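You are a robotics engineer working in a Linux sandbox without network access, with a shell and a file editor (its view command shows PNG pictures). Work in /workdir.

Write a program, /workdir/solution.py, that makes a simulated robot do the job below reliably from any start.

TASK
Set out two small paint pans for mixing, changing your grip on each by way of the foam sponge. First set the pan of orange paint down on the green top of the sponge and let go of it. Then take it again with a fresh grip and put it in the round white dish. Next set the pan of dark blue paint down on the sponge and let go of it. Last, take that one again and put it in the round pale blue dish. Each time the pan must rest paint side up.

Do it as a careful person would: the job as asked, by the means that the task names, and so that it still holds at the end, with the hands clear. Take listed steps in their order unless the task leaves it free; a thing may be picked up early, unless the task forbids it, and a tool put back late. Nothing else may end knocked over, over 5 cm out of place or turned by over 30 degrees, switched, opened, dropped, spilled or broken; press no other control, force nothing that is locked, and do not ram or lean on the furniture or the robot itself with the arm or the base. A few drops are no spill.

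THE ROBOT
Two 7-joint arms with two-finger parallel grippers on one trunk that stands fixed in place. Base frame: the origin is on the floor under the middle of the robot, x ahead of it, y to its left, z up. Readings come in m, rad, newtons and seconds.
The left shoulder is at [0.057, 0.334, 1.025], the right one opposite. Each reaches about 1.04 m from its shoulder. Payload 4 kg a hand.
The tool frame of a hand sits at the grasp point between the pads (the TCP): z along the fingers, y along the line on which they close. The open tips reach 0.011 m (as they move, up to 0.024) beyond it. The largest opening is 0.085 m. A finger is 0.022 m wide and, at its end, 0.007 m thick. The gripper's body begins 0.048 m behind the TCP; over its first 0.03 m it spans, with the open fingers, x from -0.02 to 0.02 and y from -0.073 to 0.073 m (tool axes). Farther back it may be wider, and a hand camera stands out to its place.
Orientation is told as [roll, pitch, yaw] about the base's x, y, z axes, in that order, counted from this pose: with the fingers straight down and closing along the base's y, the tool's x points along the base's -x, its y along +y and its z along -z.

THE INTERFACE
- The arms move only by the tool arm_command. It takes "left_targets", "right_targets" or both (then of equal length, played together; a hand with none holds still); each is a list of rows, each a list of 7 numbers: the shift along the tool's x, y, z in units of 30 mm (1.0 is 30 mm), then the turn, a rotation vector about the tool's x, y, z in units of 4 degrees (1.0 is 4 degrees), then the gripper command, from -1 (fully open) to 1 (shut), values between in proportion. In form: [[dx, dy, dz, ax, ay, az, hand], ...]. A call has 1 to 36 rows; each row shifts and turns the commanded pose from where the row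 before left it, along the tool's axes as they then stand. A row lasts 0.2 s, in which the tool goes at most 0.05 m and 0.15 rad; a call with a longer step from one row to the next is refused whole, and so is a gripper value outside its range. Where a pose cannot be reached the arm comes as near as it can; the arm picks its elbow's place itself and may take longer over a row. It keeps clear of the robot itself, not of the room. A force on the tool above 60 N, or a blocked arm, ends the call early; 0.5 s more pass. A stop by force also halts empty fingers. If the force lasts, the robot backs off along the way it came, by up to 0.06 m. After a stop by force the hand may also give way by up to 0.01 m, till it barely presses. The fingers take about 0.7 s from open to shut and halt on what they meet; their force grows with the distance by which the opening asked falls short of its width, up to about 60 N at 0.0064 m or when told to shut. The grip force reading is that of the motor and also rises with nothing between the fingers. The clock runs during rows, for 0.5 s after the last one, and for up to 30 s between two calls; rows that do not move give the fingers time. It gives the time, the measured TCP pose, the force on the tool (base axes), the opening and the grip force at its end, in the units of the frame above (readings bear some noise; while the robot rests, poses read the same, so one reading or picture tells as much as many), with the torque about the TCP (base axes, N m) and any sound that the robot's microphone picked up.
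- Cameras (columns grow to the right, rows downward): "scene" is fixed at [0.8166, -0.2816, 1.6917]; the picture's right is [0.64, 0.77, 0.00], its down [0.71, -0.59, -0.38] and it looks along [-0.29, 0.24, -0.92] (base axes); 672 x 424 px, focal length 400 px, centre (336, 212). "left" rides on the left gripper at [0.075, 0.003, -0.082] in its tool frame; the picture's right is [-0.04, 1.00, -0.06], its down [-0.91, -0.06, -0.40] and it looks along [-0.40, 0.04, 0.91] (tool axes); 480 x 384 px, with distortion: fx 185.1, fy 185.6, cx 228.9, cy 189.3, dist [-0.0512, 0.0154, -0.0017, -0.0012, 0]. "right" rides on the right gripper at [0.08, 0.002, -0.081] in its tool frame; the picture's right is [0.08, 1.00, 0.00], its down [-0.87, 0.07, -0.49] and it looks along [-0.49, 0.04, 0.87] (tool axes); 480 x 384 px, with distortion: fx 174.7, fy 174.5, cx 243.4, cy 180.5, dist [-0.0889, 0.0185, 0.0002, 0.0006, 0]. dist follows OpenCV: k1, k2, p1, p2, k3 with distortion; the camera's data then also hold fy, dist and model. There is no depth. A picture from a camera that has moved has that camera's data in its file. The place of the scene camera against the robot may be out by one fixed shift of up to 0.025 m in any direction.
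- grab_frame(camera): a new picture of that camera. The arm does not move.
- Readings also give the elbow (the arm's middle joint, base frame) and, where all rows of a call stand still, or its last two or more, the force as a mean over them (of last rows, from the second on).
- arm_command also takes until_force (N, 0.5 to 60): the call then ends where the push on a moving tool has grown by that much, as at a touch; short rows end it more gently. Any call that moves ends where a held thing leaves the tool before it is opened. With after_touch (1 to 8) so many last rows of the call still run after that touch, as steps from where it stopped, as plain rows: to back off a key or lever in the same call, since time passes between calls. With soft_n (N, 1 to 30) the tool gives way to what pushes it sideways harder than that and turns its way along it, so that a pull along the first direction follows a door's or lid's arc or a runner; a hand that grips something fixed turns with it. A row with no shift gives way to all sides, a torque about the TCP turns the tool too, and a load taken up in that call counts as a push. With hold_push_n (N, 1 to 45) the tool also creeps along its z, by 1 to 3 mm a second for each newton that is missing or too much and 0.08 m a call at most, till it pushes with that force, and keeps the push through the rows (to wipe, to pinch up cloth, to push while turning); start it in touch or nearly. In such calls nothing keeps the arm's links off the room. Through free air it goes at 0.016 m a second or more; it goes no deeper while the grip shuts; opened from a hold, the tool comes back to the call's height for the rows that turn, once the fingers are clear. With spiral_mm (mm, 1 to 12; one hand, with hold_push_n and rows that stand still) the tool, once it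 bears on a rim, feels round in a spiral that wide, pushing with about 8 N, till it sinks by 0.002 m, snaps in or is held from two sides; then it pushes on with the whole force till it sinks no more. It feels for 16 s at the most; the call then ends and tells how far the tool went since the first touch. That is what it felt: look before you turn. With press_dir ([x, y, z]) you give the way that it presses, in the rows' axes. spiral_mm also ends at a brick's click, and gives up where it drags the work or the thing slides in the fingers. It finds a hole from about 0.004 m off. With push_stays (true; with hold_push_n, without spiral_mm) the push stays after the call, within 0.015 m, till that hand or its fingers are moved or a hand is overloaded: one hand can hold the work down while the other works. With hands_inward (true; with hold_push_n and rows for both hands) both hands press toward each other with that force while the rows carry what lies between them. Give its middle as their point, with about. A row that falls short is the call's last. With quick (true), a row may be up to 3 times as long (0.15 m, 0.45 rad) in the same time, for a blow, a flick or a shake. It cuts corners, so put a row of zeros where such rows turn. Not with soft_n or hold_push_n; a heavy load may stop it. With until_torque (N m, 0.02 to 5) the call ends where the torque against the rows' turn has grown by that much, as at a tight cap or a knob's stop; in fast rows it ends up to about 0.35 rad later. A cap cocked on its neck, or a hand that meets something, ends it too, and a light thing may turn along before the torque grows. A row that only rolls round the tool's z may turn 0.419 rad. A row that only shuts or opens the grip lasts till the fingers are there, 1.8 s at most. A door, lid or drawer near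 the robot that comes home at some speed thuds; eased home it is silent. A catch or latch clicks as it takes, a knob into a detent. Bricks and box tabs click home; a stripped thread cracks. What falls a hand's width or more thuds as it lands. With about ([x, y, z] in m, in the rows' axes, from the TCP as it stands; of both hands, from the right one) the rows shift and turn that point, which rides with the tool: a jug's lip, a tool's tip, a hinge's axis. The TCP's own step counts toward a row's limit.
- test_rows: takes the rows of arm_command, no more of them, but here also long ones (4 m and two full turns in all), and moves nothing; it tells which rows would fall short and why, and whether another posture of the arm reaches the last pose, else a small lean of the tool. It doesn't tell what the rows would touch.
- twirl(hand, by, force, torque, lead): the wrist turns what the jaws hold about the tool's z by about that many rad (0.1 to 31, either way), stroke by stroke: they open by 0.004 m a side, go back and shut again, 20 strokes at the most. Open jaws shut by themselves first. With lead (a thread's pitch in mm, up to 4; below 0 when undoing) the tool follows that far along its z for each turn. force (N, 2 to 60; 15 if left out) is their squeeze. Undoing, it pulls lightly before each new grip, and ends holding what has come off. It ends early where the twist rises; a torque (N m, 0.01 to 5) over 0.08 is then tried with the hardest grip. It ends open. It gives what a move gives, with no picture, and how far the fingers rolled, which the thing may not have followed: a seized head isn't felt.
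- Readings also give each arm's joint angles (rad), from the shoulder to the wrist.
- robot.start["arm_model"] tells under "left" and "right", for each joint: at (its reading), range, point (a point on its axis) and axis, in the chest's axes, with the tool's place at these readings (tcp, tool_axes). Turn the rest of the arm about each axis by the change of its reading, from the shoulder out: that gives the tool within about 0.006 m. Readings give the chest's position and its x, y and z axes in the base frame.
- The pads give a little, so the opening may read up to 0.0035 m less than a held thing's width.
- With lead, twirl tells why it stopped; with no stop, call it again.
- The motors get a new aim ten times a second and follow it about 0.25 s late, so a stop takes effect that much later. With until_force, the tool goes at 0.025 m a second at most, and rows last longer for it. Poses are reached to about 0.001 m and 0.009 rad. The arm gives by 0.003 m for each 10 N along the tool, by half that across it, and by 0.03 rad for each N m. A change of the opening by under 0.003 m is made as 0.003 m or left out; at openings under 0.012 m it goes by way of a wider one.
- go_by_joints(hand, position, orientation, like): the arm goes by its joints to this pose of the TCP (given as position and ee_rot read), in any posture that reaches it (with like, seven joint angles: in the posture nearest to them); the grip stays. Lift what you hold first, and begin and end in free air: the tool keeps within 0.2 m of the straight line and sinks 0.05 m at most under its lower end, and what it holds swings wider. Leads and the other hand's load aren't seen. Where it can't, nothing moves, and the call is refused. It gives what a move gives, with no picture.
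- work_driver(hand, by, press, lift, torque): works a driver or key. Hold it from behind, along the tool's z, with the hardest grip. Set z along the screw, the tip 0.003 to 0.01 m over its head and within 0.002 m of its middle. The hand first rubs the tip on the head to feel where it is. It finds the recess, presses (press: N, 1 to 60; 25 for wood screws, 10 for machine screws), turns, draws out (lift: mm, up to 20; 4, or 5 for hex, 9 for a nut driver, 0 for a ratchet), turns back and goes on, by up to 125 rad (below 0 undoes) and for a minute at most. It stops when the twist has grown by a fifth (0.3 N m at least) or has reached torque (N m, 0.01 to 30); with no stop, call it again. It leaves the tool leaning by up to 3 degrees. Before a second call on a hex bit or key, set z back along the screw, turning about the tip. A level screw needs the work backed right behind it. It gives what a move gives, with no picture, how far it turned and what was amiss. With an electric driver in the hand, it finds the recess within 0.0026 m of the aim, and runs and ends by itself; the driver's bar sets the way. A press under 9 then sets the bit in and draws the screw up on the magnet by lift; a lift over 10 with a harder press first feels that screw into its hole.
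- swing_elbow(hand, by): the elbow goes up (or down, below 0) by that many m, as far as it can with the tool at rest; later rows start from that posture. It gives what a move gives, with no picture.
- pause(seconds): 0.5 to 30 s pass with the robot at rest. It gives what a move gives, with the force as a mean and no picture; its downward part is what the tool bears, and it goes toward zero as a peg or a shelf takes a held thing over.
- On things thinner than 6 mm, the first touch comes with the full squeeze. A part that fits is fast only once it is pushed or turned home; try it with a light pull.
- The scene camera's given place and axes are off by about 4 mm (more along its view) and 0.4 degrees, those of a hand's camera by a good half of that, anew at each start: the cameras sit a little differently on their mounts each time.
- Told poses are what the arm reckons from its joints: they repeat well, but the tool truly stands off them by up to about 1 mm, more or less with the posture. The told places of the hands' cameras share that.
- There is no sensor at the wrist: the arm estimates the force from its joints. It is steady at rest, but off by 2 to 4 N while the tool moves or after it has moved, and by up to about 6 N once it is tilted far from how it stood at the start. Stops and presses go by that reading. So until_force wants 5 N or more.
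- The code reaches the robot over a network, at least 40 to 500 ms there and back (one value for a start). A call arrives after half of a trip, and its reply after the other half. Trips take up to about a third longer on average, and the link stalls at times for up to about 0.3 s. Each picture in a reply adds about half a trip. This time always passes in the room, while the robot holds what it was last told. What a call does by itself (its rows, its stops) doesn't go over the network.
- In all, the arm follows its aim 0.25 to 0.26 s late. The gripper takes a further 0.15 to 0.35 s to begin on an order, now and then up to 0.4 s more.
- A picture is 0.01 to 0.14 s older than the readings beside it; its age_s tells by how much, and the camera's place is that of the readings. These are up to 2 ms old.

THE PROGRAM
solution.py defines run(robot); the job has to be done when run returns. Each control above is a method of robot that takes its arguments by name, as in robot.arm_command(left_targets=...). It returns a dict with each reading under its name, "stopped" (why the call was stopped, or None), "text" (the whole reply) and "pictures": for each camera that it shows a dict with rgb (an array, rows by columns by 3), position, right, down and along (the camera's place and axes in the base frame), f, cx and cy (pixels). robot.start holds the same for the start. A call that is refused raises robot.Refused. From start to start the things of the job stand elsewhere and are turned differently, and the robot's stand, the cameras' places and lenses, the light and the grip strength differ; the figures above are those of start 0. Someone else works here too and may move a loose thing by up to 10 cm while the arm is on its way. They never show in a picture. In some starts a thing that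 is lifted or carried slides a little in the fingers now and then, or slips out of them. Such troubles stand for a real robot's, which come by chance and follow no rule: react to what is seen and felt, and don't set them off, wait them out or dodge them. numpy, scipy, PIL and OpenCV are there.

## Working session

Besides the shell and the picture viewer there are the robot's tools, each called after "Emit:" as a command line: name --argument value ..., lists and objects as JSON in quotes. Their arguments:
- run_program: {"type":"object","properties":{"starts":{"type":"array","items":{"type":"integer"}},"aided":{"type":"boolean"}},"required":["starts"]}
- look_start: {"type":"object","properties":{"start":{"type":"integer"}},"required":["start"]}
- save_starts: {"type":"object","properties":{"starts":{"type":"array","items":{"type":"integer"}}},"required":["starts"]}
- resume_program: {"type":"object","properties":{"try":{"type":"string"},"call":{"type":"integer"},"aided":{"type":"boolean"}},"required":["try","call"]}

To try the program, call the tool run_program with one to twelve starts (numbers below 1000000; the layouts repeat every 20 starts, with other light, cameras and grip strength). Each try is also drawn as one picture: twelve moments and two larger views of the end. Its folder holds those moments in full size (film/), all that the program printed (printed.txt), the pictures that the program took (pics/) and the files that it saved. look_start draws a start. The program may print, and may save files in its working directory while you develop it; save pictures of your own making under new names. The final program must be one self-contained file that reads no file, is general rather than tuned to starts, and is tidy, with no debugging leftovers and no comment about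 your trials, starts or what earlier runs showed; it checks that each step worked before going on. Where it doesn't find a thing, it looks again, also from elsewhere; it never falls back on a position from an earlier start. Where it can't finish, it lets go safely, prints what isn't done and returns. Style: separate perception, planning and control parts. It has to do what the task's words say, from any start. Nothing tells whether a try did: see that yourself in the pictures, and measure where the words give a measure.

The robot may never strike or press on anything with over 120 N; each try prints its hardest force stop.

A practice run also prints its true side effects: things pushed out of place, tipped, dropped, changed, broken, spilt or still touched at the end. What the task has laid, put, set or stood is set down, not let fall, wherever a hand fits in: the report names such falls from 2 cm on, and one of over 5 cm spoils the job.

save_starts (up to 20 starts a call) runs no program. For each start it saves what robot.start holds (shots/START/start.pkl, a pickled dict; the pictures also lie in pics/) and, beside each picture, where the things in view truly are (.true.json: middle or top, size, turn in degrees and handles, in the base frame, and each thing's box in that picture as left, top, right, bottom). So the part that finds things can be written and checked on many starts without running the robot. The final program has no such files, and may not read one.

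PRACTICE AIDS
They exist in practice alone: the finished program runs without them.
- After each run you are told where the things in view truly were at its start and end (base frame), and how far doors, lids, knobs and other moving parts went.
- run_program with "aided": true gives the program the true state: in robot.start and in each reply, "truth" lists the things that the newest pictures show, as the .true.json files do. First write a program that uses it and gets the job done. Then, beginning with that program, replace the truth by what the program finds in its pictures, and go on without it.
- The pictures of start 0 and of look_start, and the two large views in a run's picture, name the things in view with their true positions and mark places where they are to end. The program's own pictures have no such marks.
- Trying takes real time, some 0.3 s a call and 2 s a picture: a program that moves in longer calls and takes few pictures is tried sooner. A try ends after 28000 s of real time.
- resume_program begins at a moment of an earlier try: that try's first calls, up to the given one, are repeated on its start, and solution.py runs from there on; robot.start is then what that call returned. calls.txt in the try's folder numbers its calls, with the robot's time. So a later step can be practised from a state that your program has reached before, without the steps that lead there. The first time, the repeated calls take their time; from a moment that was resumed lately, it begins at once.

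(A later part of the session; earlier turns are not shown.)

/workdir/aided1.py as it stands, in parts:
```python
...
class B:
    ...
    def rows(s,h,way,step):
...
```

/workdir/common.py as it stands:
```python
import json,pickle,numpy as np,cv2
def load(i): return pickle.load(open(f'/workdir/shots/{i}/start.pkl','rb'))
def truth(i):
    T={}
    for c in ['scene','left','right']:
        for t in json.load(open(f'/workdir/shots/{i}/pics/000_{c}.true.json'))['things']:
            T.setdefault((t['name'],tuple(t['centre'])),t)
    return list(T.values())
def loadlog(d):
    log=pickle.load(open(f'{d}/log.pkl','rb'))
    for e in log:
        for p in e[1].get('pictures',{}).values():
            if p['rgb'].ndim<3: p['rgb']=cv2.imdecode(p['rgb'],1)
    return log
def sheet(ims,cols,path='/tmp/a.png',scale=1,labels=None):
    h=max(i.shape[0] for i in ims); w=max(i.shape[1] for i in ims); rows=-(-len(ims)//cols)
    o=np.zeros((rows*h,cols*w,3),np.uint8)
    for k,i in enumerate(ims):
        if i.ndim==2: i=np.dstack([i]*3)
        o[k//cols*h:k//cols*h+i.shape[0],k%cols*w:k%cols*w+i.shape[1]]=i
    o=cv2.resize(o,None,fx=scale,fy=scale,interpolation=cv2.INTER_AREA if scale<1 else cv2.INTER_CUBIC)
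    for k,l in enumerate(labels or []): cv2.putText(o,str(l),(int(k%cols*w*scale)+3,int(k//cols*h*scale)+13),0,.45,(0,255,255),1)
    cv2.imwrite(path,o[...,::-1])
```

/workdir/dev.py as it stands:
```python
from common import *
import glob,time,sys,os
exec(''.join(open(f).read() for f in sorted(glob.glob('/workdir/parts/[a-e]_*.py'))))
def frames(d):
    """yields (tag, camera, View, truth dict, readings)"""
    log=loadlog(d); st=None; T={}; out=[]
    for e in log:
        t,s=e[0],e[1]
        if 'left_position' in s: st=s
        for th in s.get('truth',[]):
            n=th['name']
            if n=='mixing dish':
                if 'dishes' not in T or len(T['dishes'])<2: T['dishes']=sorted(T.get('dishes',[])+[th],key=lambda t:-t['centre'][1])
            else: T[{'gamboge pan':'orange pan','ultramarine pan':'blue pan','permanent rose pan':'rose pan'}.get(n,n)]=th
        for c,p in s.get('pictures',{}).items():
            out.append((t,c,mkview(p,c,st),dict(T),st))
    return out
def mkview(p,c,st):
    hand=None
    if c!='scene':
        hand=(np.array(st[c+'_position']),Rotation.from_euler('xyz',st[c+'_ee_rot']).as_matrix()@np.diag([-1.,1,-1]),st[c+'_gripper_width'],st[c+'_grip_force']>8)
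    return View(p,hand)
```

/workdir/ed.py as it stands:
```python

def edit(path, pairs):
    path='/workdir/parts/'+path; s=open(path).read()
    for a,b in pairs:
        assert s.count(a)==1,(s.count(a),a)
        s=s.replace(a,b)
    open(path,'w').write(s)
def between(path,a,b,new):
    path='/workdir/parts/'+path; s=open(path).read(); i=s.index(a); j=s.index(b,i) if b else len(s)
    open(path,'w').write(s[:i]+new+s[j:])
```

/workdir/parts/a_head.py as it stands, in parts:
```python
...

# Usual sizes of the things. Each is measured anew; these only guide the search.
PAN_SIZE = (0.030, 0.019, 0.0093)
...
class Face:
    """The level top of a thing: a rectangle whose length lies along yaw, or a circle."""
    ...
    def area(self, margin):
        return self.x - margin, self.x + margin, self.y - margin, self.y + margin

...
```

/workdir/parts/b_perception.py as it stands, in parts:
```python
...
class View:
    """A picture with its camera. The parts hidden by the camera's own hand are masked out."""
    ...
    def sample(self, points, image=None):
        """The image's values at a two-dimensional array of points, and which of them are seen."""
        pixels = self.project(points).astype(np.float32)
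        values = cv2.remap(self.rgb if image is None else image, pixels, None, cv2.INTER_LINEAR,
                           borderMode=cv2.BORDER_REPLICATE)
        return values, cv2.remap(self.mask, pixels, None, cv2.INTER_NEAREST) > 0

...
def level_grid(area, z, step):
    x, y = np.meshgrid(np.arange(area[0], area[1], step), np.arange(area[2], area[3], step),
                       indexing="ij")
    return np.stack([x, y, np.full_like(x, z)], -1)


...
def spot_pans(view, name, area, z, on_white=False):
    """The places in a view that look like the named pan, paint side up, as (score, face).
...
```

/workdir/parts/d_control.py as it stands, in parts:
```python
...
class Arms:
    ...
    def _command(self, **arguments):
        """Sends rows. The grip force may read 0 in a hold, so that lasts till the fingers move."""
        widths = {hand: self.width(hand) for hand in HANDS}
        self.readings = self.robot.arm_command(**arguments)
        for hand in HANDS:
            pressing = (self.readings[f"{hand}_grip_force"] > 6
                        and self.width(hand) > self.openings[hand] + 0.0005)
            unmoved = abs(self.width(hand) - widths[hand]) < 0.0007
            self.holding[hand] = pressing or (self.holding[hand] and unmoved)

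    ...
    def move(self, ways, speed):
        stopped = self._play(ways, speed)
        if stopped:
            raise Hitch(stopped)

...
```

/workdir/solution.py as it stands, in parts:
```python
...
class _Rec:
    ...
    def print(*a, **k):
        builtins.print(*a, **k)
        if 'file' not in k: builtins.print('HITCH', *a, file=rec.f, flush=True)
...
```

Emit:
run_program --starts '[200,201,202,203,204,205,206,207,208,209,210,211]' --aided true

```text
start 200: the program ran to its end; ended at 310 s after 161 calls; force stops 0; side effects: none; picture: runs/026_start200/film.png
truly, at the start (base frame, m): gamboge pan middle [0.591, 0.28, 0.725], turned 75.0 degrees; sponge middle [0.6, 0.196, 0.737]; mixing dish middle [0.752, 0.071, 0.732], turned -150.0 degrees; ultramarine pan middle [0.642, 0.416, 0.725], turned -96.0 degrees; mixing dish middle [0.665, -0.361, 0.732], turned 39.0 degrees; permanent rose pan middle [0.734, 0.222, 0.725], turned -19.0 degrees; brush pot middle [0.817, 0.447, 0.773], turned -5.0 degrees; paint drawer middle [0.766, -0.204, 0.633], slid to 0.0 (shut 0.0, open 0.317); brush drawer middle [0.706, 0.428, 0.633], slid to 0.0 (shut 0.0, open 0.317); test paper middle [0.867, 0.429, 0.721], its own corners [[0.789, 0.466, 0.721], [0.803, 0.371, 0.721], [0.946, 0.392, 0.721], [0.932, 0.487, 0.721]], 100% lying open; paint tin lid middle [0.809, 0.592, 0.74], turned to -0.0 degrees (shut 0.0, open 180.0); paint tin middle [0.809, 0.593, 0.728], turned -55.0 degrees; black paintbrush middle [0.914, -0.113, 0.725], turned 0.0 degrees; small paintbrush middle [0.912, -0.082, 0.724], turned -1.0 degrees
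truly, at the end (base frame, m): gamboge pan middle [0.755, 0.073, 0.729], turned -90.0 degrees; sponge middle [0.6, 0.196, 0.737]; mixing dish middle [0.752, 0.071, 0.732], turned -150.0 degrees; ultramarine pan middle [0.665, -0.36, 0.729], turned 120.0 degrees; mixing dish middle [0.665, -0.361, 0.732], turned 39.0 degrees; brush pot middle [0.817, 0.447, 0.773], turned -5.0 degrees; permanent rose pan middle [0.734, 0.222, 0.725], turned -19.0 degrees
truly, parts that move: paint drawer slides from 0 (shut) to 317 (open) mm: 0 at the start, 0 to 0 on the way, 0 at the end; brush drawer slides from 0 (shut) to 317 (open) mm: 0 at the start, 0 to 0 on the way, 0 at the end; paint tin lid turns from 0 (shut) to 180 (open) degrees: -0 at the start, -0 to -0 on the way, -0 at the end; round paintbrush bristles turns from 0 (shut) to 55 (open) degrees: 0 at the start, 0 to 0 on the way, 0 at the end; guide pointer turns from 0 (shut) to 330 (open) degrees: 0 at the start, 0 to 0 on the way, 0 at the end; small paintbrush bristles turns from 0 (shut) to 55 (open) degrees: 0 at the start, 0 to 0 on the way, 0 at the end; black paintbrush bristles turns from 0 (shut) to 55 (open) degrees: 0 at the start, 0 to 0 on the way, 0 at the end
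Bringing the orange pan to the sponge: the orange pan is not where it was seen
Bringing the orange pan to the sponge: stopped in row 7 (left hand): the held thing left the tool; the commanded pose is now the measured one

start 201: the program ran to its end; ended at 146 s after 84 calls; force stops 0; side effects: none; picture: runs/026_start201/film.png
truly, at the start (base frame, m): gamboge pan middle [0.653, 0.305, 0.79], turned -108.0 degrees; sponge middle [0.612, 0.126, 0.802]; mixing dish middle [0.683, -0.097, 0.797], turned 173.0 degrees; ultramarine pan middle [0.681, 0.361, 0.79], turned -34.0 degrees; mixing dish middle [0.786, -0.327, 0.797], turned -86.0 degrees; measuring jug middle [0.676, 0.55, 0.86], turned -91.0 degrees; permanent rose pan middle [0.757, 0.198, 0.79], turned -27.0 degrees; brush drawer middle [0.755, 0.414, 0.69], slid to 0.0 (shut 0.0, open 0.343); paint drawer middle [0.753, -0.272, 0.69], slid to 0.0 (shut 0.0, open 0.343); test paper middle [0.928, 0.398, 0.785], its own corners [[0.848, 0.446, 0.785], [0.853, 0.342, 0.785], [1.009, 0.35, 0.785], [1.004, 0.454, 0.785]], 100% lying open
truly, at the end (base frame, m): gamboge pan middle [0.683, -0.096, 0.794], turned -60.0 degrees; sponge middle [0.612, 0.126, 0.802]; mixing dish middle [0.685, -0.097, 0.797], turned 173.0 degrees; ultramarine pan middle [0.786, -0.327, 0.794], turned -45.0 degrees; mixing dish middle [0.787, -0.327, 0.797], turned -86.0 degrees; measuring jug middle [0.676, 0.55, 0.86], turned -91.0 degrees
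truly, parts that move: brush drawer slides from 0 (shut) to 343 (open) mm: 0 at the start, 0 to 0 on the way, 0 at the end; paint drawer slides from 0 (shut) to 343 (open) mm: 0 at the start, 0 to 0 on the way, 0 at the end; round paintbrush bristles turns from 0 (shut) to 55 (open) degrees: 0 at the start, 0 to 0 on the way, 0 at the end; paint tin lid turns from 0 (shut) to 180 (open) degrees: -0 at the start, -0 to -0 on the way, -0 at the end

start 202: the program ran to its end; ended at 185 s after 85 calls; force stops 0; side effects: none; picture: runs/026_start202/film.png
truly, at the start (base frame, m): gamboge pan middle [0.61, 0.201, 0.713], turned 161.0 degrees; sponge middle [0.606, 0.109, 0.724]; mixing dish middle [0.733, -0.009, 0.719], turned 107.0 degrees; ultramarine pan middle [0.666, 0.367, 0.713], turned 106.0 degrees; mixing dish middle [0.733, -0.148, 0.719], turned -164.0 degrees; brush pot middle [0.76, -0.304, 0.755], turned 78.0 degrees; kitchen roll middle [0.815, 0.376, 0.809], turned -131.0 degrees; permanent rose pan middle [0.765, 0.237, 0.713], turned -72.0 degrees; paint drawer middle [0.774, -0.199, 0.622], slid to 0.0 (shut 0.0, open 0.311)
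truly, at the end (base frame, m): gamboge pan middle [0.733, -0.01, 0.717], turned 75.0 degrees; sponge middle [0.606, 0.109, 0.724]; mixing dish middle [0.734, -0.009, 0.719], turned 107.0 degrees; ultramarine pan middle [0.734, -0.148, 0.717], turned 150.0 degrees; mixing dish middle [0.735, -0.148, 0.719], turned -164.0 degrees; measuring jug middle [0.686, 0.595, 0.775], turned -94.0 degrees; kitchen roll middle [0.815, 0.376, 0.809], turned -131.0 degrees; brush pot middle [0.76, -0.304, 0.755], turned 78.0 degrees
truly, parts that move: paint drawer slides from 0 (shut) to 311 (open) mm: 0 at the start, 0 to 0 on the way, 0 at the end; round paintbrush bristles turns from 0 (shut) to 55 (open) degrees: 0 at the start, 0 to 0 on the way, 0 at the end; brush drawer slides from 0 (shut) to 311 (open) mm: 0 at the start, 0 to 0 on the way, 0 at the end; paint tin lid turns from 0 (shut) to 180 (open) degrees: -0 at the start, -0 to -0 on the way, -0 at the end; black paintbrush bristles turns from 0 (shut) to 55 (open) degrees: 0 at the start, 0 to 0 on the way, 0 at the end

start 203: the program ran to its end; ended at 400 s after 178 calls; force stops 0; side effects: none; picture: runs/026_start203/film.png
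truly, at the start (base frame, m): gamboge pan middle [0.718, 0.257, 0.813], turned -59.0 degrees; sponge middle [0.661, 0.095, 0.825]; mixing dish middle [0.777, -0.043, 0.82], turned -160.0 degrees; ultramarine pan middle [0.756, 0.36, 0.813], turned 3.0 degrees; mixing dish middle [0.69, -0.245, 0.82], turned -38.0 degrees
truly, at the end (base frame, m): gamboge pan middle [0.775, -0.043, 0.817], turned -45.0 degrees; sponge middle [0.661, 0.095, 0.825]; mixing dish middle [0.777, -0.043, 0.82], turned -160.0 degrees; ultramarine pan middle [0.69, -0.244, 0.817], turned 105.0 degrees; mixing dish middle [0.69, -0.245, 0.82], turned -38.0 degrees; brush pot middle [0.809, -0.379, 0.865], turned -140.0 degrees
truly, parts that move: paint drawer slides from 0 (shut) to 353 (open) mm: 0 at the start, 0 to 0 on the way, 0 at the end; round paintbrush bristles turns from 0 (shut) to 55 (open) degrees: 0 at the start, 0 to 0 on the way, 0 at the end; paint tin lid turns from 0 (shut) to 180 (open) degrees: -0 at the start, -0 to -0 on the way, -0 at the end; guide pointer turns from 0 (shut) to 330 (open) degrees: 0 at the start, 0 to 0 on the way, 0 at the end
Bringing the orange pan to the sponge: the orange pan lies otherwise than it was seen
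Bringing the blue pan to the sponge: stopped in row 4 (left hand): the held thing left the tool; the commanded pose is now the measured one
Bringing the blue pan to the sponge: stopped in row 4 (left hand): the held thing left the tool; the commanded pose is now the measured one

start 204: the program ran to its end; ended at 182 s after 91 calls; force stops 0; side effects: none; picture: runs/026_start204/film.png
truly, at the start (base frame, m): gamboge pan middle [0.62, 0.11, 0.811], turned 75.0 degrees; sponge middle [0.664, -0.048, 0.824]; mixing dish middle [0.639, -0.258, 0.819], turned -73.0 degrees; ultramarine pan middle [0.747, 0.242, 0.811], turned -136.0 degrees; mixing dish middle [0.699, -0.469, 0.819], turned -21.0 degrees
truly, at the end (base frame, m): gamboge pan middle [0.641, -0.257, 0.816], turned 90.0 degrees; sponge middle [0.664, -0.048, 0.824]; mixing dish middle [0.639, -0.258, 0.819], turned -73.0 degrees; ultramarine pan middle [0.701, -0.468, 0.816], turned -120.0 degrees; mixing dish middle [0.699, -0.469, 0.819], turned -21.0 degrees; measuring jug middle [0.774, 0.486, 0.885], turned 146.0 degrees; brush pot middle [0.638, -0.701, 0.862], turned -163.0 degrees
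truly, parts that move: paint drawer slides from 0 (shut) to 355 (open) mm: 0 at the start, 0 to 0 on the way, 0 at the end; brush drawer slides from 0 (shut) to 355 (open) mm: 0 at the start, 0 to 0 on the way, 0 at the end; paint tin lid turns from 0 (shut) to 180 (open) degrees: -0 at the start, -0 to -0 on the way, -0 at the end; mister button slides from 0 (shut) to 6 (open) mm: -0 at the start, -0 to -0 on the way, -0 at the end
Bringing the orange pan to the sponge: the orange pan lies otherwise than it was seen

start 205: the program ran to its end; ended at 158 s after 85 calls; force stops 0; side effects: none; picture: runs/026_start205/film.png
truly, at the start (base frame, m): gamboge pan middle [0.616, 0.214, 0.783], turned 124.0 degrees; sponge middle [0.567, 0.097, 0.795]; mixing dish middle [0.618, -0.034, 0.79], turned 24.0 degrees; ultramarine pan middle [0.653, 0.371, 0.783], turned -42.0 degrees; mixing dish middle [0.755, -0.287, 0.79], turned 56.0 degrees; permanent rose pan middle [0.734, 0.24, 0.783], turned -65.0 degrees; paint drawer middle [0.754, -0.242, 0.682], slid to 0.0 (shut 0.0, open 0.346); brush drawer middle [0.705, 0.448, 0.682], slid to 0.0 (shut 0.0, open 0.346)
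truly, at the end (base frame, m): gamboge pan middle [0.62, -0.033, 0.787], turned 120.0 degrees; sponge middle [0.567, 0.097, 0.795]; mixing dish middle [0.619, -0.033, 0.79], turned 24.0 degrees; ultramarine pan middle [0.755, -0.287, 0.787], turned -30.0 degrees; mixing dish middle [0.756, -0.288, 0.79], turned 55.0 degrees; permanent rose pan middle [0.734, 0.24, 0.783], turned -65.0 degrees
truly, parts that move: paint drawer slides from 0 (shut) to 346 (open) mm: 0 at the start, 0 to 0 on the way, 0 at the end; brush drawer slides from 0 (shut) to 346 (open) mm: 0 at the start, 0 to 0 on the way, 0 at the end; round paintbrush bristles turns from 0 (shut) to 55 (open) degrees: 0 at the start, 0 to 0 on the way, 0 at the end; paint tin lid turns from 0 (shut) to 180 (open) degrees: -0 at the start, -0 to -0 on the way, -0 at the end

start 206: the program ran to its end; ended at 150 s after 84 calls; force stops 0; side effects: none; picture: runs/026_start206/film.png
truly, at the start (base frame, m): gamboge pan middle [0.584, 0.136, 0.726], turned -167.0 degrees; sponge middle [0.61, 0.009, 0.738]; mixing dish middle [0.71, -0.127, 0.733], turned 157.0 degrees; ultramarine pan middle [0.755, 0.192, 0.726], turned 179.0 degrees; mixing dish middle [0.632, -0.424, 0.733], turned -144.0 degrees; measuring jug middle [0.671, 0.428, 0.797], turned 27.0 degrees; permanent rose pan middle [0.783, 0.14, 0.726], turned -93.0 degrees; paint drawer middle [0.734, -0.293, 0.634], slid to 0.0 (shut 0.0, open 0.317)
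truly, at the end (base frame, m): gamboge pan middle [0.709, -0.129, 0.73], turned -105.0 degrees; sponge middle [0.61, 0.009, 0.738]; mixing dish middle [0.71, -0.127, 0.733], turned 157.0 degrees; ultramarine pan middle [0.634, -0.426, 0.73], turned 105.0 degrees; mixing dish middle [0.633, -0.424, 0.733], turned -144.0 degrees; measuring jug middle [0.671, 0.428, 0.797], turned 27.0 degrees
truly, parts that move: paint drawer slides from 0 (shut) to 317 (open) mm: 0 at the start, 0 to 0 on the way, 0 at the end; brush drawer slides from 0 (shut) to 317 (open) mm: 0 at the start, 0 to 0 on the way, 0 at the end; round paintbrush bristles turns from 0 (shut) to 55 (open) degrees: 0 at the start, 0 to 0 on the way, 0 at the end; black paintbrush bristles turns from 0 (shut) to 55 (open) degrees: 0 at the start, 0 to 0 on the way, 0 at the end; paint tin lid turns from 0 (shut) to 180 (open) degrees: -0 at the start, -0 to -0 on the way, -0 at the end; mister button slides from 0 (shut) to 5 (open) mm: -0 at the start, -0 to -0 on the way, -0 at the end

start 207: the program ran to its end; ended at 159 s after 82 calls; force stops 0; side effects: none; picture: runs/026_start207/film.png
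truly, at the start (base frame, m): gamboge pan middle [0.629, 0.195, 0.711], turned 154.0 degrees; sponge middle [0.696, 0.189, 0.722]; mixing dish middle [0.653, 0.023, 0.718], turned -60.0 degrees; ultramarine pan middle [0.696, 0.368, 0.711], turned 65.0 degrees; mixing dish middle [0.69, -0.14, 0.718], turned 40.0 degrees; kitchen roll middle [0.695, 0.525, 0.811], turned 119.0 degrees; permanent rose pan middle [0.767, 0.242, 0.711], turned -88.0 degrees; brush drawer middle [0.741, 0.446, 0.621], slid to 0.0 (shut 0.0, open 0.31); test paper middle [0.898, 0.449, 0.707], its own corners [[0.821, 0.484, 0.707], [0.836, 0.391, 0.707], [0.975, 0.414, 0.707], [0.96, 0.507, 0.707]], 100% lying open
truly, at the end (base frame, m): gamboge pan middle [0.655, 0.026, 0.715], turned 75.0 degrees; sponge middle [0.696, 0.189, 0.722]; mixing dish middle [0.653, 0.023, 0.718], turned -60.0 degrees; ultramarine pan middle [0.693, -0.138, 0.715], turned 60.0 degrees; mixing dish middle [0.69, -0.14, 0.718], turned 40.0 degrees; kitchen roll middle [0.695, 0.525, 0.811], turned 119.0 degrees; permanent rose pan middle [0.767, 0.242, 0.711], turned -88.0 degrees
truly, parts that move: brush drawer slides from 0 (shut) to 310 (open) mm: 0 at the start, 0 to 0 on the way, 0 at the end; round paintbrush bristles turns from 0 (shut) to 55 (open) degrees: 0 at the start, 0 to 0 on the way, 0 at the end; paint drawer slides from 0 (shut) to 310 (open) mm: 0 at the start, 0 to 0 on the way, 0 at the end; paint tin lid turns from 0 (shut) to 180 (open) degrees: -0 at the start, -0 to -0 on the way, -0 at the end

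start 208: the program ran to its end; ended at 164 s after 84 calls; force stops 0; side effects: none; picture: runs/026_start208/film.png
truly, at the start (base frame, m): gamboge pan middle [0.7, 0.219, 0.799], turned 147.0 degrees; sponge middle [0.687, 0.017, 0.812]; mixing dish middle [0.732, -0.13, 0.807], turned 180.0 degrees; ultramarine pan middle [0.758, 0.368, 0.799], turned 28.0 degrees; mixing dish middle [0.734, -0.391, 0.807], turned 104.0 degrees; permanent rose pan middle [0.833, 0.17, 0.799], turned -15.0 degrees
truly, at the end (base frame, m): gamboge pan middle [0.732, -0.127, 0.804], turned 120.0 degrees; sponge middle [0.687, 0.017, 0.812]; mixing dish middle [0.732, -0.13, 0.807], turned 180.0 degrees; ultramarine pan middle [0.735, -0.388, 0.804], turned -90.0 degrees; mixing dish middle [0.734, -0.391, 0.807], turned 104.0 degrees; measuring jug middle [0.725, -0.608, 0.866], turned 117.0 degrees; brush pot middle [0.809, 0.559, 0.853], turned 33.0 degrees
truly, parts that move: round paintbrush bristles turns from 0 (shut) to 55 (open) degrees: 0 at the start, 0 to 0 on the way, 0 at the end; paint tin lid turns from 0 (shut) to 180 (open) degrees: -0 at the start, -0 to -0 on the way, -0 at the end

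start 209: the program ran to its end; ended at 170 s after 84 calls; force stops 0; side effects: none; picture: runs/026_start209/film.png
truly, at the start (base frame, m): gamboge pan middle [0.613, 0.242, 0.778], turned -89.0 degrees; sponge middle [0.592, 0.084, 0.79]; mixing dish middle [0.668, -0.108, 0.785], turned 75.0 degrees; ultramarine pan middle [0.667, 0.3, 0.778], turned 99.0 degrees; mixing dish middle [0.72, -0.427, 0.785], turned -44.0 degrees; brush pot middle [0.585, -0.248, 0.823], turned -14.0 degrees; permanent rose pan middle [0.737, 0.136, 0.778], turned -56.0 degrees; measuring jug middle [0.639, 0.503, 0.846], turned -144.0 degrees; brush drawer middle [0.728, 0.363, 0.679], slid to 0.0 (shut 0.0, open 0.339)
truly, at the end (base frame, m): gamboge pan middle [0.67, -0.109, 0.782], turned -75.0 degrees; sponge middle [0.592, 0.084, 0.79]; mixing dish middle [0.67, -0.107, 0.785], turned 75.0 degrees; ultramarine pan middle [0.719, -0.428, 0.782], turned 30.0 degrees; mixing dish middle [0.721, -0.427, 0.785], turned -44.0 degrees; measuring jug middle [0.639, 0.503, 0.846], turned -144.0 degrees; brush pot middle [0.585, -0.248, 0.823], turned -14.0 degrees
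truly, parts that move: brush drawer slides from 0 (shut) to 339 (open) mm: 0 at the start, 0 to 0 on the way, 0 at the end; paint drawer slides from 0 (shut) to 339 (open) mm: 0 at the start, 0 to 0 on the way, 0 at the end; paint tin lid turns from 0 (shut) to 180 (open) degrees: -0 at the start, -0 to -0 on the way, -0 at the end; round paintbrush bristles turns from 0 (shut) to 55 (open) degrees: 0 at the start, 0 to 0 on the way, 0 at the end; black paintbrush bristles turns from 0 (shut) to 55 (open) degrees: 0 at the start, 0 to 0 on the way, 0 at the end

start 210: the program ran to its end; ended at 168 s after 82 calls; force stops 0; side effects: none; picture: runs/026_start210/film.png
truly, at the start (base frame, m): gamboge pan middle [0.654, 0.259, 0.78], turned 26.0 degrees; sponge middle [0.625, 0.149, 0.792]; mixing dish middle [0.608, -0.05, 0.788], turned -110.0 degrees; ultramarine pan middle [0.69, 0.353, 0.78], turned -104.0 degrees; mixing dish middle [0.64, -0.396, 0.788], turned 38.0 degrees; permanent rose pan middle [0.764, 0.204, 0.78], turned -54.0 degrees; brush drawer middle [0.747, 0.417, 0.681], slid to 0.0 (shut 0.0, open 0.341)
truly, at the end (base frame, m): gamboge pan middle [0.609, -0.049, 0.785], turned 44.0 degrees; sponge middle [0.625, 0.149, 0.792]; mixing dish middle [0.608, -0.05, 0.788], turned -110.0 degrees; ultramarine pan middle [0.641, -0.396, 0.785], turned 90.0 degrees; mixing dish middle [0.64, -0.396, 0.788], turned 38.0 degrees
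truly, parts that move: brush drawer slides from 0 (shut) to 341 (open) mm: 0 at the start, 0 to 0 on the way, 0 at the end; paint drawer slides from 0 (shut) to 341 (open) mm: 0 at the start, 0 to 0 on the way, 0 at the end; round paintbrush bristles turns from 0 (shut) to 55 (open) degrees: 0 at the start, 0 to 0 on the way, 0 at the end; paint tin lid turns from 0 (shut) to 180 (open) degrees: -0 at the start, -0 to -0 on the way, -0 at the end; black paintbrush bristles turns from 0 (shut) to 55 (open) degrees: 0 at the start, 0 to 0 on the way, 0 at the end; mister button slides from 0 (shut) to 6 (open) mm: -0 at the start, -0 to -0 on the way, -0 at the end

start 211: the program ran to its end; ended at 169 s after 84 calls; force stops 0; side effects: none; picture: runs/026_start211/film.png
truly, at the start (base frame, m): gamboge pan middle [0.581, 0.208, 0.805], turned -51.0 degrees; sponge middle [0.611, 0.056, 0.817]; mixing dish middle [0.566, -0.106, 0.812], turned -166.0 degrees; ultramarine pan middle [0.701, 0.303, 0.805], turned 180.0 degrees; mixing dish middle [0.672, -0.264, 0.812], turned 122.0 degrees; permanent rose pan middle [0.775, 0.156, 0.805], turned -104.0 degrees
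truly, at the end (base frame, m): gamboge pan middle [0.568, -0.104, 0.809], turned -60.0 degrees; sponge middle [0.611, 0.056, 0.817]; mixing dish middle [0.567, -0.106, 0.812], turned -166.0 degrees; ultramarine pan middle [0.674, -0.262, 0.809], turned 120.0 degrees; mixing dish middle [0.672, -0.264, 0.812], turned 122.0 degrees
truly, parts that move: paint drawer slides from 0 (shut) to 350 (open) mm: 0 at the start, 0 to 0 on the way, 0 at the end; black paintbrush bristles turns from 0 (shut) to 55 (open) degrees: 0 at the start, 0 to 0 on the way, 0 at the end; round paintbrush bristles turns from 0 (shut) to 55 (open) degrees: 0 at the start, 0 to 0 on the way, 0 at the end; paint tin lid turns from 0 (shut) to 180 (open) degrees: -0 at the start, -0 to -0 on the way, -0 at the end
```

```bash
cd /workdir; python3 summ.py 026
```

```text
026_start200 tilt 180 drop [5, 7, -1, 0, 1, 0] gf [14, 21, 31, 27, 28, 25] clear 39 pot jm 0.59  ['orange pan is not where it was seen', 'stopped in row 7 (left hand): held thing left tool; commande']
026_start201 tilt 1 drop [1, 0, 0, 0] gf [19, 22, 19, 25] clear 68 jug jm 0.60  
026_start202 tilt 1 drop [1, 0, 0, 0] gf [22, 22, 20, 22] clear 23roll jm 0.70  
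026_start203 tilt 180 drop [0, 1, 2, 6, 1, 0] gf [16, 21, 16, 16, 21, 21] clear 82roll jm 0.27  ['orange pan lies otherwise than it was seen', 'stopped in row 4 (left hand): held thing left tool; commande', 'stopped in row 4 (left hand): held thing left tool; commande']
026_start204 tilt 1 drop [-1, 0, 0, 0] gf [21, 23, 22, 22] clear 102 jug jm 0.66  ['orange pan lies otherwise than it was seen']
026_start205 tilt 1 drop [-1, 0, 0, 0] gf [36, 36, 40, 37] clear 1000 jm 0.81  
026_start206 tilt 3 drop [-1, 1, -2, 0] gf [20, 20, 20, 20] clear 117 jug jm 0.74  
026_start207 tilt 1 drop [0, 0, 1, 0] gf [18, 16, 18, 18] clear 39roll jm 0.55  
026_start208 tilt 1 drop [0, 0, 0, 0] gf [25, 24, 25, 24] clear 82roll jm 0.68  
026_start209 tilt 2 drop [0, 1, 0, 0] gf [18, 19, 19, 19] clear 63 pot jm 0.78  
026_start210 tilt 1 drop [1, 0, -1, 0] gf [43, 41, 45, 40] clear 1000 jm 0.72  
026_start211 tilt 1 drop [0, 0, -1, 0] gf [18, 18, 19, 19] clear 1000 jm 0.63  
```

```bash
cd /workdir; python3 - <<'E'
from ed import *
edit('a_head.py',[('# Usual sizes of the things. Each is measured anew; these only guide the search.','# Usual sizes of the things. They guide the search, and each outline is then measured.')])
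edit('d_control.py',[('"""Sends rows. The grip force may read 0 in a hold, so that lasts till the fingers move."""','"""Sends rows. A hold begins when the fingers press on a thing, and lasts till they move."""')])
E
./build.sh; rm -rf parts_v3; cp -r parts parts_v3; python3 -m pyflakes solution.py 2>&1 | head; grep -n -i "open(\|pickle\|truth\|debug\|trial\|start [0-9]\|earlier run\|FAULT\b\|import " solution.py
python3 - <<'E'
import ast,re
s=open('/workdir/solution.py').read(); t=ast.parse(s)
names=[n.name for n in ast.walk(t) if isinstance(n,(ast.FunctionDef,ast.ClassDef))]+[x.id for n in t.body if isinstance(n,ast.Assign) for tg in n.targets for x in ast.walk(tg) if isinstance(x,ast.Name)]
print([n for n in set(names) if len(re.findall(r'\b'+n+r'\b',s))<2])
E
```

```text
1560 solution.py
python3.13: No module named pyflakes
6:from copy import copy
7:from dataclasses import dataclass, replace
8:from functools import lru_cache
9:from itertools import combinations, product
11:import cv2
12:import numpy as np
13:from scipy import ndimage
14:from scipy.spatial.transform import Rotation
355:            trial = replace(face, **dict(zip(free, values)))
356:            points, normals = trial.outline()
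357:            hits = origins + rays * (trial.z - drops - origins[..., 2])[..., None]
517:    return min(options, key=lambda option: option[0], default=(0, None))[1]
816:        return min(spotted, key=last.gap, default=None)
1016:            return cost + min((c for c, _ in self._grips(name, placed, then, grip)), default=1e3)
1018:        return min(self._grips(name, pan, goal, former)[:60], key=total, default=(0, None))[1]
['run']
```

Emit:
run_program --starts '[3012,3013,3014,3015,3016,3017,3018,3019,3020,3021]' --aided false

```text
start 3012: the program ran to its end; ended at 194 s after 91 calls; force stops 0; side effects: none; picture: runs/027_start3012/film.png
truly, at the start (base frame, m): gamboge pan middle [0.67, 0.167, 0.781], turned -91.0 degrees; sponge middle [0.658, 0.02, 0.793]; mixing dish middle [0.601, -0.114, 0.788], turned 103.0 degrees; ultramarine pan middle [0.71, 0.254, 0.781], turned -92.0 degrees; mixing dish middle [0.749, -0.222, 0.788], turned 9.0 degrees; permanent rose pan middle [0.749, 0.178, 0.781], turned -18.0 degrees; kitchen roll middle [0.882, 0.251, 0.903], turned -101.0 degrees
truly, at the end (base frame, m): gamboge pan middle [0.602, -0.113, 0.785], turned -60.0 degrees; sponge middle [0.658, 0.02, 0.793]; mixing dish middle [0.601, -0.114, 0.788], turned 103.0 degrees; ultramarine pan middle [0.749, -0.22, 0.785], turned -60.0 degrees; mixing dish middle [0.749, -0.222, 0.788], turned 9.0 degrees; brush pot middle [0.758, -0.408, 0.835], turned 25.0 degrees
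truly, parts that move: paint drawer slides from 0 (shut) to 344 (open) mm: 0 at the start, 0 to 0 on the way, 0 at the end; brush drawer slides from 0 (shut) to 344 (open) mm: 0 at the start, 0 to 0 on the way, 0 at the end; round paintbrush bristles turns from 0 (shut) to 55 (open) degrees: 0 at the start, 0 to 0 on the way, 0 at the end; paint tin lid turns from 0 (shut) to 180 (open) degrees: -0 at the start, -0 to -0 on the way, -0 at the end; mister button slides from 0 (shut) to 6 (open) mm: -0 at the start, -0 to -0 on the way, -0 at the end
Bringing the blue pan to the sponge: the blue pan lies otherwise than it was seen

start 3013: the program ran to its end; ended at 161 s after 84 calls; force stops 0; side effects: none; picture: runs/027_start3013/film.png
truly, at the start (base frame, m): gamboge pan middle [0.697, 0.322, 0.778], turned -76.0 degrees; sponge middle [0.593, 0.106, 0.79]; mixing dish middle [0.686, -0.038, 0.786], turned -6.0 degrees; ultramarine pan middle [0.745, 0.375, 0.778], turned -112.0 degrees; mixing dish middle [0.733, -0.267, 0.786], turned -14.0 degrees; permanent rose pan middle [0.786, 0.174, 0.778], turned -37.0 degrees
truly, at the end (base frame, m): gamboge pan middle [0.685, -0.036, 0.782], turned -30.0 degrees; sponge middle [0.593, 0.106, 0.79]; mixing dish middle [0.687, -0.037, 0.786], turned -5.0 degrees; ultramarine pan middle [0.733, -0.266, 0.782], turned 150.0 degrees; mixing dish middle [0.736, -0.267, 0.786], turned -14.0 degrees; brush pot middle [0.735, 0.573, 0.828], turned 142.0 degrees
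truly, parts that move: paint drawer slides from 0 (shut) to 339 (open) mm: 0 at the start, 0 to 0 on the way, 0 at the end; brush drawer slides from 0 (shut) to 339 (open) mm: 0 at the start, 0 to 0 on the way, 0 at the end; round paintbrush bristles turns from 0 (shut) to 55 (open) degrees: 0 at the start, 0 to 0 on the way, 0 at the end; paint tin lid turns from 0 (shut) to 180 (open) degrees: -0 at the start, -0 to -0 on the way, -0 at the end; black paintbrush bristles turns from 0 (shut) to 55 (open) degrees: 0 at the start, 0 to 0 on the way, 0 at the end; mister button slides from 0 (shut) to 6 (open) mm: -0 at the start, -0 to -0 on the way, -0 at the end

start 3014: the program ran to its end; ended at 142 s after 83 calls; force stops 0; side effects: none; picture: runs/027_start3014/film.png
truly, at the start (base frame, m): gamboge pan middle [0.641, 0.138, 0.722], turned 34.0 degrees; sponge middle [0.707, 0.022, 0.734]; mixing dish middle [0.606, -0.062, 0.729], turned 18.0 degrees; ultramarine pan middle [0.731, 0.269, 0.722], turned 99.0 degrees; mixing dish middle [0.66, -0.327, 0.729], turned 71.0 degrees; permanent rose pan middle [0.74, 0.183, 0.722], turned -53.0 degrees; brush pot middle [0.748, 0.421, 0.77], turned -79.0 degrees; brush drawer middle [0.718, 0.386, 0.63], slid to 0.0 (shut 0.0, open 0.317); test paper middle [0.879, 0.382, 0.718], its own corners [[0.802, 0.421, 0.718], [0.813, 0.326, 0.718], [0.956, 0.343, 0.718], [0.945, 0.438, 0.718]], 100% lying open; paint drawer middle [0.759, -0.247, 0.63], slid to 0.0 (shut 0.0, open 0.317); paint tin lid middle [0.83, 0.538, 0.737], turned to -0.0 degrees (shut 0.0, open 180.0); colour wheel sheet middle [0.925, 0.071, 0.718], its own corners [[0.81, 0.213, 0.718], [0.821, -0.079, 0.718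], [1.041, -0.071, 0.718], [1.03, 0.221, 0.718]], 100% lying open
truly, at the end (base frame, m): gamboge pan middle [0.609, -0.061, 0.726], turned 45.0 degrees; sponge middle [0.707, 0.022, 0.734]; mixing dish middle [0.606, -0.062, 0.729], turned 18.0 degrees; ultramarine pan middle [0.662, -0.327, 0.726], turned 0.0 degrees; mixing dish middle [0.66, -0.327, 0.729], turned 71.0 degrees; brush pot middle [0.748, 0.421, 0.77], turned -79.0 degrees; paint tin lid middle [0.83, 0.538, 0.737], turned to -0.0 degrees (shut 0.0, open 180.0)
truly, parts that move: brush drawer slides from 0 (shut) to 317 (open) mm: 0 at the start, 0 to 0 on the way, 0 at the end; paint drawer slides from 0 (shut) to 317 (open) mm: 0 at the start, 0 to 0 on the way, 0 at the end; paint tin lid turns from 0 (shut) to 180 (open) degrees: -0 at the start, -0 to -0 on the way, -0 at the end; round paintbrush bristles turns from 0 (shut) to 55 (open) degrees: 0 at the start, 0 to 0 on the way, 0 at the end; black paintbrush bristles turns from 0 (shut) to 55 (open) degrees: 0 at the start, 0 to 0 on the way, 0 at the end

start 3015: the program ran to its end; ended at 153 s after 84 calls; force stops 0; side effects: none; picture: runs/027_start3015/film.png
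truly, at the start (base frame, m): gamboge pan middle [0.702, 0.112, 0.802], turned -90.0 degrees; sponge middle [0.607, 0.056, 0.814]; mixing dish middle [0.562, -0.292, 0.809], turned 116.0 degrees; ultramarine pan middle [0.765, 0.265, 0.802], turned 20.0 degrees; mixing dish middle [0.688, -0.45, 0.809], turned -99.0 degrees; permanent rose pan middle [0.786, 0.12, 0.802], turned -15.0 degrees; paint drawer middle [0.711, -0.358, 0.7], slid to 0.0 (shut 0.0, open 0.347)
truly, at the end (base frame, m): gamboge pan middle [0.563, -0.291, 0.806], turned -90.0 degrees; sponge middle [0.607, 0.056, 0.814]; mixing dish middle [0.561, -0.291, 0.809], turned 116.0 degrees; ultramarine pan middle [0.69, -0.45, 0.806], turned 30.0 degrees; mixing dish middle [0.688, -0.45, 0.809], turned -99.0 degrees
truly, parts that move: paint drawer slides from 0 (shut) to 347 (open) mm: 0 at the start, 0 to 0 on the way, 0 at the end; brush drawer slides from 0 (shut) to 347 (open) mm: 0 at the start, 0 to 0 on the way, 0 at the end; round paintbrush bristles turns from 0 (shut) to 55 (open) degrees: 0 at the start, 0 to 0 on the way, 0 at the end; paint tin lid turns from 0 (shut) to 180 (open) degrees: -0 at the start, -0 to -0 on the way, -0 at the end; small paintbrush bristles turns from 0 (shut) to 55 (open) degrees: 0 at the start, 0 to 0 on the way, 0 at the end

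start 3016: the program ran to its end; ended at 147 s after 90 calls; force stops 0; side effects: none; picture: runs/027_start3016/film.png
truly, at the start (base frame, m): gamboge pan middle [0.621, 0.252, 0.703], turned 166.0 degrees; sponge middle [0.664, 0.168, 0.714]; mixing dish middle [0.647, 0.008, 0.71], turned 94.0 degrees; ultramarine pan middle [0.714, 0.402, 0.703], turned -28.0 degrees; mixing dish middle [0.748, -0.129, 0.71], turned 1.0 degrees; permanent rose pan middle [0.778, 0.264, 0.703], turned 1.0 degrees; brush drawer middle [0.756, 0.45, 0.614], slid to 0.0 (shut 0.0, open 0.307); paint tin lid middle [0.861, 0.6, 0.717], turned to -0.0 degrees (shut 0.0, open 180.0); paint tin middle [0.861, 0.6, 0.706], turned -88.0 degrees; test paper middle [0.911, 0.45, 0.699], its own corners [[0.836, 0.486, 0.699], [0.849, 0.394, 0.699], [0.987, 0.413, 0.699], [0.974, 0.506, 0.699]], 100% lying open; eraser middle [0.84, 0.738, 0.704], turned -60.0 degrees; round paintbrush bristles middle [0.942, 0.252, 0.704], turned to 0.0 degrees (shut 0.0, open 55.0)
truly, at the end (base frame, m): gamboge pan middle [0.649, 0.01, 0.707], turned -135.0 degrees; sponge middle [0.664, 0.168, 0.714]; mixing dish middle [0.647, 0.008, 0.71], turned 94.0 degrees; ultramarine pan middle [0.749, -0.129, 0.707], turned -60.0 degrees; mixing dish middle [0.748, -0.129, 0.71], turned 1.0 degrees; measuring jug middle [0.752, -0.379, 0.764], turned -114.0 degrees; permanent rose pan middle [0.778, 0.264, 0.703], turned 1.0 degrees
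truly, parts that move: brush drawer slides from 0 (shut) to 307 (open) mm: 0 at the start, 0 to 0 on the way, 0 at the end; paint tin lid turns from 0 (shut) to 180 (open) degrees: -0 at the start, -0 to -0 on the way, -0 at the end; round paintbrush bristles turns from 0 (shut) to 55 (open) degrees: 0 at the start, 0 to 0 on the way, 0 at the end; paint drawer slides from 0 (shut) to 307 (open) mm: 0 at the start, 0 to 0 on the way, 0 at the end
Bringing the orange pan to the sponge: the orange pan lies otherwise than it was seen

start 3017: the program ran to its end; ended at 160 s after 85 calls; force stops 0; side effects: none; picture: runs/027_start3017/film.png
truly, at the start (base frame, m): gamboge pan middle [0.642, 0.265, 0.737], turned 73.0 degrees; sponge middle [0.658, 0.055, 0.748]; mixing dish middle [0.76, -0.203, 0.744], turned 179.0 degrees; ultramarine pan middle [0.775, 0.272, 0.737], turned 48.0 degrees; mixing dish middle [0.623, -0.253, 0.744], turned -164.0 degrees; permanent rose pan middle [0.79, 0.166, 0.737], turned -41.0 degrees; kitchen roll middle [0.898, 0.367, 0.836], turned -133.0 degrees; brush drawer middle [0.782, 0.377, 0.644], slid to 0.0 (shut 0.0, open 0.318)
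truly, at the end (base frame, m): gamboge pan middle [0.759, -0.2, 0.741], turned 135.0 degrees; sponge middle [0.658, 0.055, 0.748]; mixing dish middle [0.76, -0.203, 0.744], turned 179.0 degrees; ultramarine pan middle [0.625, -0.25, 0.741], turned -75.0 degrees; mixing dish middle [0.623, -0.253, 0.744], turned -164.0 degrees
truly, parts that move: brush drawer slides from 0 (shut) to 318 (open) mm: 0 at the start, 0 to 0 on the way, 0 at the end; paint drawer slides from 0 (shut) to 318 (open) mm: 0 at the start, 0 to 0 on the way, 0 at the end; round paintbrush bristles turns from 0 (shut) to 55 (open) degrees: 0 at the start, 0 to 0 on the way, 0 at the end; paint tin lid turns from 0 (shut) to 180 (open) degrees: -0 at the start, -0 to -0 on the way, -0 at the end; black paintbrush bristles turns from 0 (shut) to 55 (open) degrees: 0 at the start, 0 to 0 on the way, 0 at the end

start 3018: the program ran to its end; ended at 141 s after 83 calls; force stops 0; side effects: none; picture: runs/027_start3018/film.png
truly, at the start (base frame, m): gamboge pan middle [0.654, 0.224, 0.704], turned 75.0 degrees; sponge middle [0.65, 0.137, 0.715]; mixing dish middle [0.776, 0.039, 0.71], turned -49.0 degrees; ultramarine pan middle [0.754, 0.306, 0.704], turned 57.0 degrees; mixing dish middle [0.751, -0.141, 0.71], turned 104.0 degrees; permanent rose pan middle [0.812, 0.178, 0.704], turned -95.0 degrees; brush drawer middle [0.809, 0.372, 0.615], slid to 0.0 (shut 0.0, open 0.305); measuring jug middle [0.951, 0.304, 0.772], turned -124.0 degrees
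truly, at the end (base frame, m): gamboge pan middle [0.778, 0.038, 0.708], turned 45.0 degrees; sponge middle [0.65, 0.137, 0.715]; mixing dish middle [0.777, 0.039, 0.711], turned -49.0 degrees; ultramarine pan middle [0.752, -0.14, 0.708], turned 105.0 degrees; mixing dish middle [0.752, -0.141, 0.711], turned 104.0 degrees
truly, parts that move: brush drawer slides from 0 (shut) to 305 (open) mm: 0 at the start, 0 to 0 on the way, 0 at the end; paint drawer slides from 0 (shut) to 305 (open) mm: 0 at the start, 0 to 0 on the way, 0 at the end; round paintbrush bristles turns from 0 (shut) to 55 (open) degrees: 0 at the start, 0 to 0 on the way, 0 at the end; paint tin lid turns from 0 (shut) to 180 (open) degrees: -0 at the start, -0 to -0 on the way, -0 at the end

start 3019: the program ran to its end; ended at 167 s after 84 calls; force stops 0; side effects: none; picture: runs/027_start3019/film.png
truly, at the start (base frame, m): gamboge pan middle [0.706, 0.176, 0.737], turned 12.0 degrees; sponge middle [0.697, 0.084, 0.748]; mixing dish middle [0.658, -0.051, 0.744], turned 108.0 degrees; ultramarine pan middle [0.733, 0.335, 0.737], turned -162.0 degrees; mixing dish middle [0.66, -0.221, 0.744], turned -134.0 degrees; kitchen roll middle [0.657, 0.472, 0.839], turned -172.0 degrees; permanent rose pan middle [0.767, 0.196, 0.737], turned -35.0 degrees; measuring jug middle [0.705, -0.456, 0.802], turned -5.0 degrees; brush drawer middle [0.762, 0.393, 0.644], slid to 0.0 (shut 0.0, open 0.319)
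truly, at the end (base frame, m): gamboge pan middle [0.66, -0.052, 0.741], turned 120.0 degrees; sponge middle [0.697, 0.084, 0.748]; mixing dish middle [0.659, -0.051, 0.744], turned 108.0 degrees; ultramarine pan middle [0.661, -0.223, 0.741], turned -75.0 degrees; mixing dish middle [0.661, -0.221, 0.744], turned -134.0 degrees; kitchen roll middle [0.657, 0.472, 0.839], turned -172.0 degrees; measuring jug middle [0.705, -0.456, 0.802], turned -5.0 degrees
truly, parts that move: brush drawer slides from 0 (shut) to 319 (open) mm: 0 at the start, 0 to 0 on the way, 0 at the end; paint drawer slides from 0 (shut) to 319 (open) mm: 0 at the start, 0 to 0 on the way, 0 at the end; round paintbrush bristles turns from 0 (shut) to 55 (open) degrees: 0 at the start, 0 to 0 on the way, 0 at the end; paint tin lid turns from 0 (shut) to 180 (open) degrees: -0 at the start, -0 to -0 on the way, -0 at the end; small paintbrush bristles turns from 0 (shut) to 55 (open) degrees: 0 at the start, 0 to 0 on the way, 0 at the end

start 3020: the program ran to its end; ended at 171 s after 91 calls; force stops 0; side effects: none; picture: runs/027_start3020/film.png
truly, at the start (base frame, m): gamboge pan middle [0.591, 0.28, 0.725], turned 75.0 degrees; sponge middle [0.6, 0.196, 0.737]; mixing dish middle [0.752, 0.071, 0.732], turned -150.0 degrees; ultramarine pan middle [0.642, 0.416, 0.725], turned -96.0 degrees; mixing dish middle [0.665, -0.361, 0.732], turned 39.0 degrees; brush pot middle [0.817, 0.447, 0.773], turned -5.0 degrees; permanent rose pan middle [0.734, 0.222, 0.725], turned -19.0 degrees; paint drawer middle [0.766, -0.204, 0.633], slid to 0.0 (shut 0.0, open 0.317); brush drawer middle [0.706, 0.428, 0.633], slid to 0.0 (shut 0.0, open 0.317)
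truly, at the end (base frame, m): gamboge pan middle [0.752, 0.073, 0.729], turned 135.0 degrees; sponge middle [0.599, 0.196, 0.737]; mixing dish middle [0.754, 0.072, 0.732], turned -150.0 degrees; ultramarine pan middle [0.665, -0.359, 0.729], turned 90.0 degrees; mixing dish middle [0.665, -0.361, 0.732], turned 40.0 degrees; brush pot middle [0.817, 0.447, 0.773], turned -5.0 degrees; permanent rose pan middle [0.734, 0.222, 0.725], turned -19.0 degrees
truly, parts that move: paint drawer slides from 0 (shut) to 317 (open) mm: 0 at the start, 0 to 0 on the way, 0 at the end; brush drawer slides from 0 (shut) to 317 (open) mm: 0 at the start, 0 to 0 on the way, 0 at the end; round paintbrush bristles turns from 0 (shut) to 55 (open) degrees: 0 at the start, 0 to 0 on the way, 0 at the end; paint tin lid turns from 0 (shut) to 180 (open) degrees: -0 at the start, -0 to -0 on the way, -0 at the end; small paintbrush bristles turns from 0 (shut) to 55 (open) degrees: 0 at the start, 0 to 0 on the way, 0 at the end; black paintbrush bristles turns from 0 (shut) to 55 (open) degrees: 0 at the start, 0 to 0 on the way, 0 at the end
Bringing the orange pan to the sponge: the orange pan lies otherwise than it was seen

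start 3021: the program ran to its end; ended at 158 s after 84 calls; force stops 0; side effects: none; picture: runs/027_start3021/film.png
truly, at the start (base frame, m): gamboge pan middle [0.653, 0.305, 0.79], turned -108.0 degrees; sponge middle [0.612, 0.126, 0.802]; mixing dish middle [0.683, -0.097, 0.797], turned 173.0 degrees; ultramarine pan middle [0.681, 0.361, 0.79], turned -34.0 degrees; mixing dish middle [0.786, -0.327, 0.797], turned -86.0 degrees; measuring jug middle [0.676, 0.55, 0.86], turned -91.0 degrees; permanent rose pan middle [0.757, 0.198, 0.79], turned -27.0 degrees
truly, at the end (base frame, m): gamboge pan middle [0.685, -0.096, 0.794], turned -60.0 degrees; sponge middle [0.612, 0.125, 0.802]; mixing dish middle [0.684, -0.097, 0.797], turned 173.0 degrees; ultramarine pan middle [0.786, -0.328, 0.794], turned -30.0 degrees; mixing dish middle [0.787, -0.327, 0.797], turned -86.0 degrees; measuring jug middle [0.676, 0.55, 0.86], turned -91.0 degrees
truly, parts that move: paint drawer slides from 0 (shut) to 343 (open) mm: 0 at the start, 0 to 0 on the way, 0 at the end; brush drawer slides from 0 (shut) to 343 (open) mm: 0 at the start, 0 to 0 on the way, 0 at the end; round paintbrush bristles turns from 0 (shut) to 55 (open) degrees: 0 at the start, 0 to 0 on the way, 0 at the end; paint tin lid turns from 0 (shut) to 180 (open) degrees: -0 at the start, -0 to -0 on the way, -0 at the end; mister button slides from 0 (shut) to 6 (open) mm: -0 at the start, -0 to -0 on the way, -0 at the end
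```

```bash
cd /workdir; sed -n 18,28p runs/027_start3013/calls.txt | cut -c1-220; ls runs/027_start3013/pics | grep png | tr '\n' ' '; cat runs/027_start3013/pics/025_left.json 2>/dev/null | head -c 600; ls runs/027_start3013/film
```

```text
18 46.7 s arm_command
19 46.8 s grab_frame
20 48.0 s arm_command
21 50.2 s arm_command
22 51.5 s arm_command
23 52.9 s arm_command
24 53.1 s grab_frame
25 57.3 s arm_command
26 61.2 s arm_command
27 61.3 s grab_frame
28 63.1 s arm_command
000_left.png 000_right.png 000_scene.png 003_left.png 004_right.png 005_scene.png 009_left.png 012_left.png 018_left.png 024_left.png 031_left.png 035_right.png 037_right.png 041_right.png 047_right.png 054_right.png 058_left.png 061_left.png 067_left.png 073_left.png 079_left.png 083_right.png 086_right.png 089_right.png 095_right.png 103_right.png 105_right.png 00_0s.png
01_6s.png
02_28s.png
03_42s.png
04_53s.png
05_68s.png
06_91s.png
07_105s.png
08_117s.png
09_133s.png
10_148s.png
11_161s.png
```

```bash
cd /workdir; cat > check.py <<'E'
from dev import *
rows=[];labels=[]
for d in sorted(glob.glob('runs/%s*'%sys.argv[1])):
    n=int(d.split('start')[1]); T=truth(n%20)
    sp=[t for t in T if t['name']=='sponge'][0]; ds=sorted([t for t in T if t['name']=='mixing dish'],key=lambda t:-t['centre'][1])
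    V=[]
    for f in sorted(glob.glob(d+'/pics/*.png')):
        if 'scene' in f or '/000' in f: continue
        p=json.load(open(f[:-3]+'json')); p['rgb']=cv2.imread(f)[...,::-1]; V.append((os.path.basename(f)[:3],View(p)))
    for name,t in (('orange pan',sp),('orange pan',ds[0]),('blue pan',sp),('blue pan',ds[-1])):
        z=(t['top_z'] if t is sp else t['foot_top_z'][0]+.0045)+.009; F=Face(*t['centre'][:2],z,0,.1,.1)
        c=[(k,v) for k,v in V if .15<v.origin[2]-z<.26 and np.linalg.norm(v.origin[:2]-F.xy)<.1 and spot_pans(v,name,F.area(.03),z,True)]
        k,v=c[0] if c else ('none',V[-1][1])
        rows.append(v.sample(level_grid(F.area(.06),z,.0008))[0][:150,:150][::-1,::-1].astype(np.uint8)); labels.append('%d #%s'%(n,k))
sheet(rows,8,labels=labels)
E
python3 check.py 027
```

```text
(no output)
```

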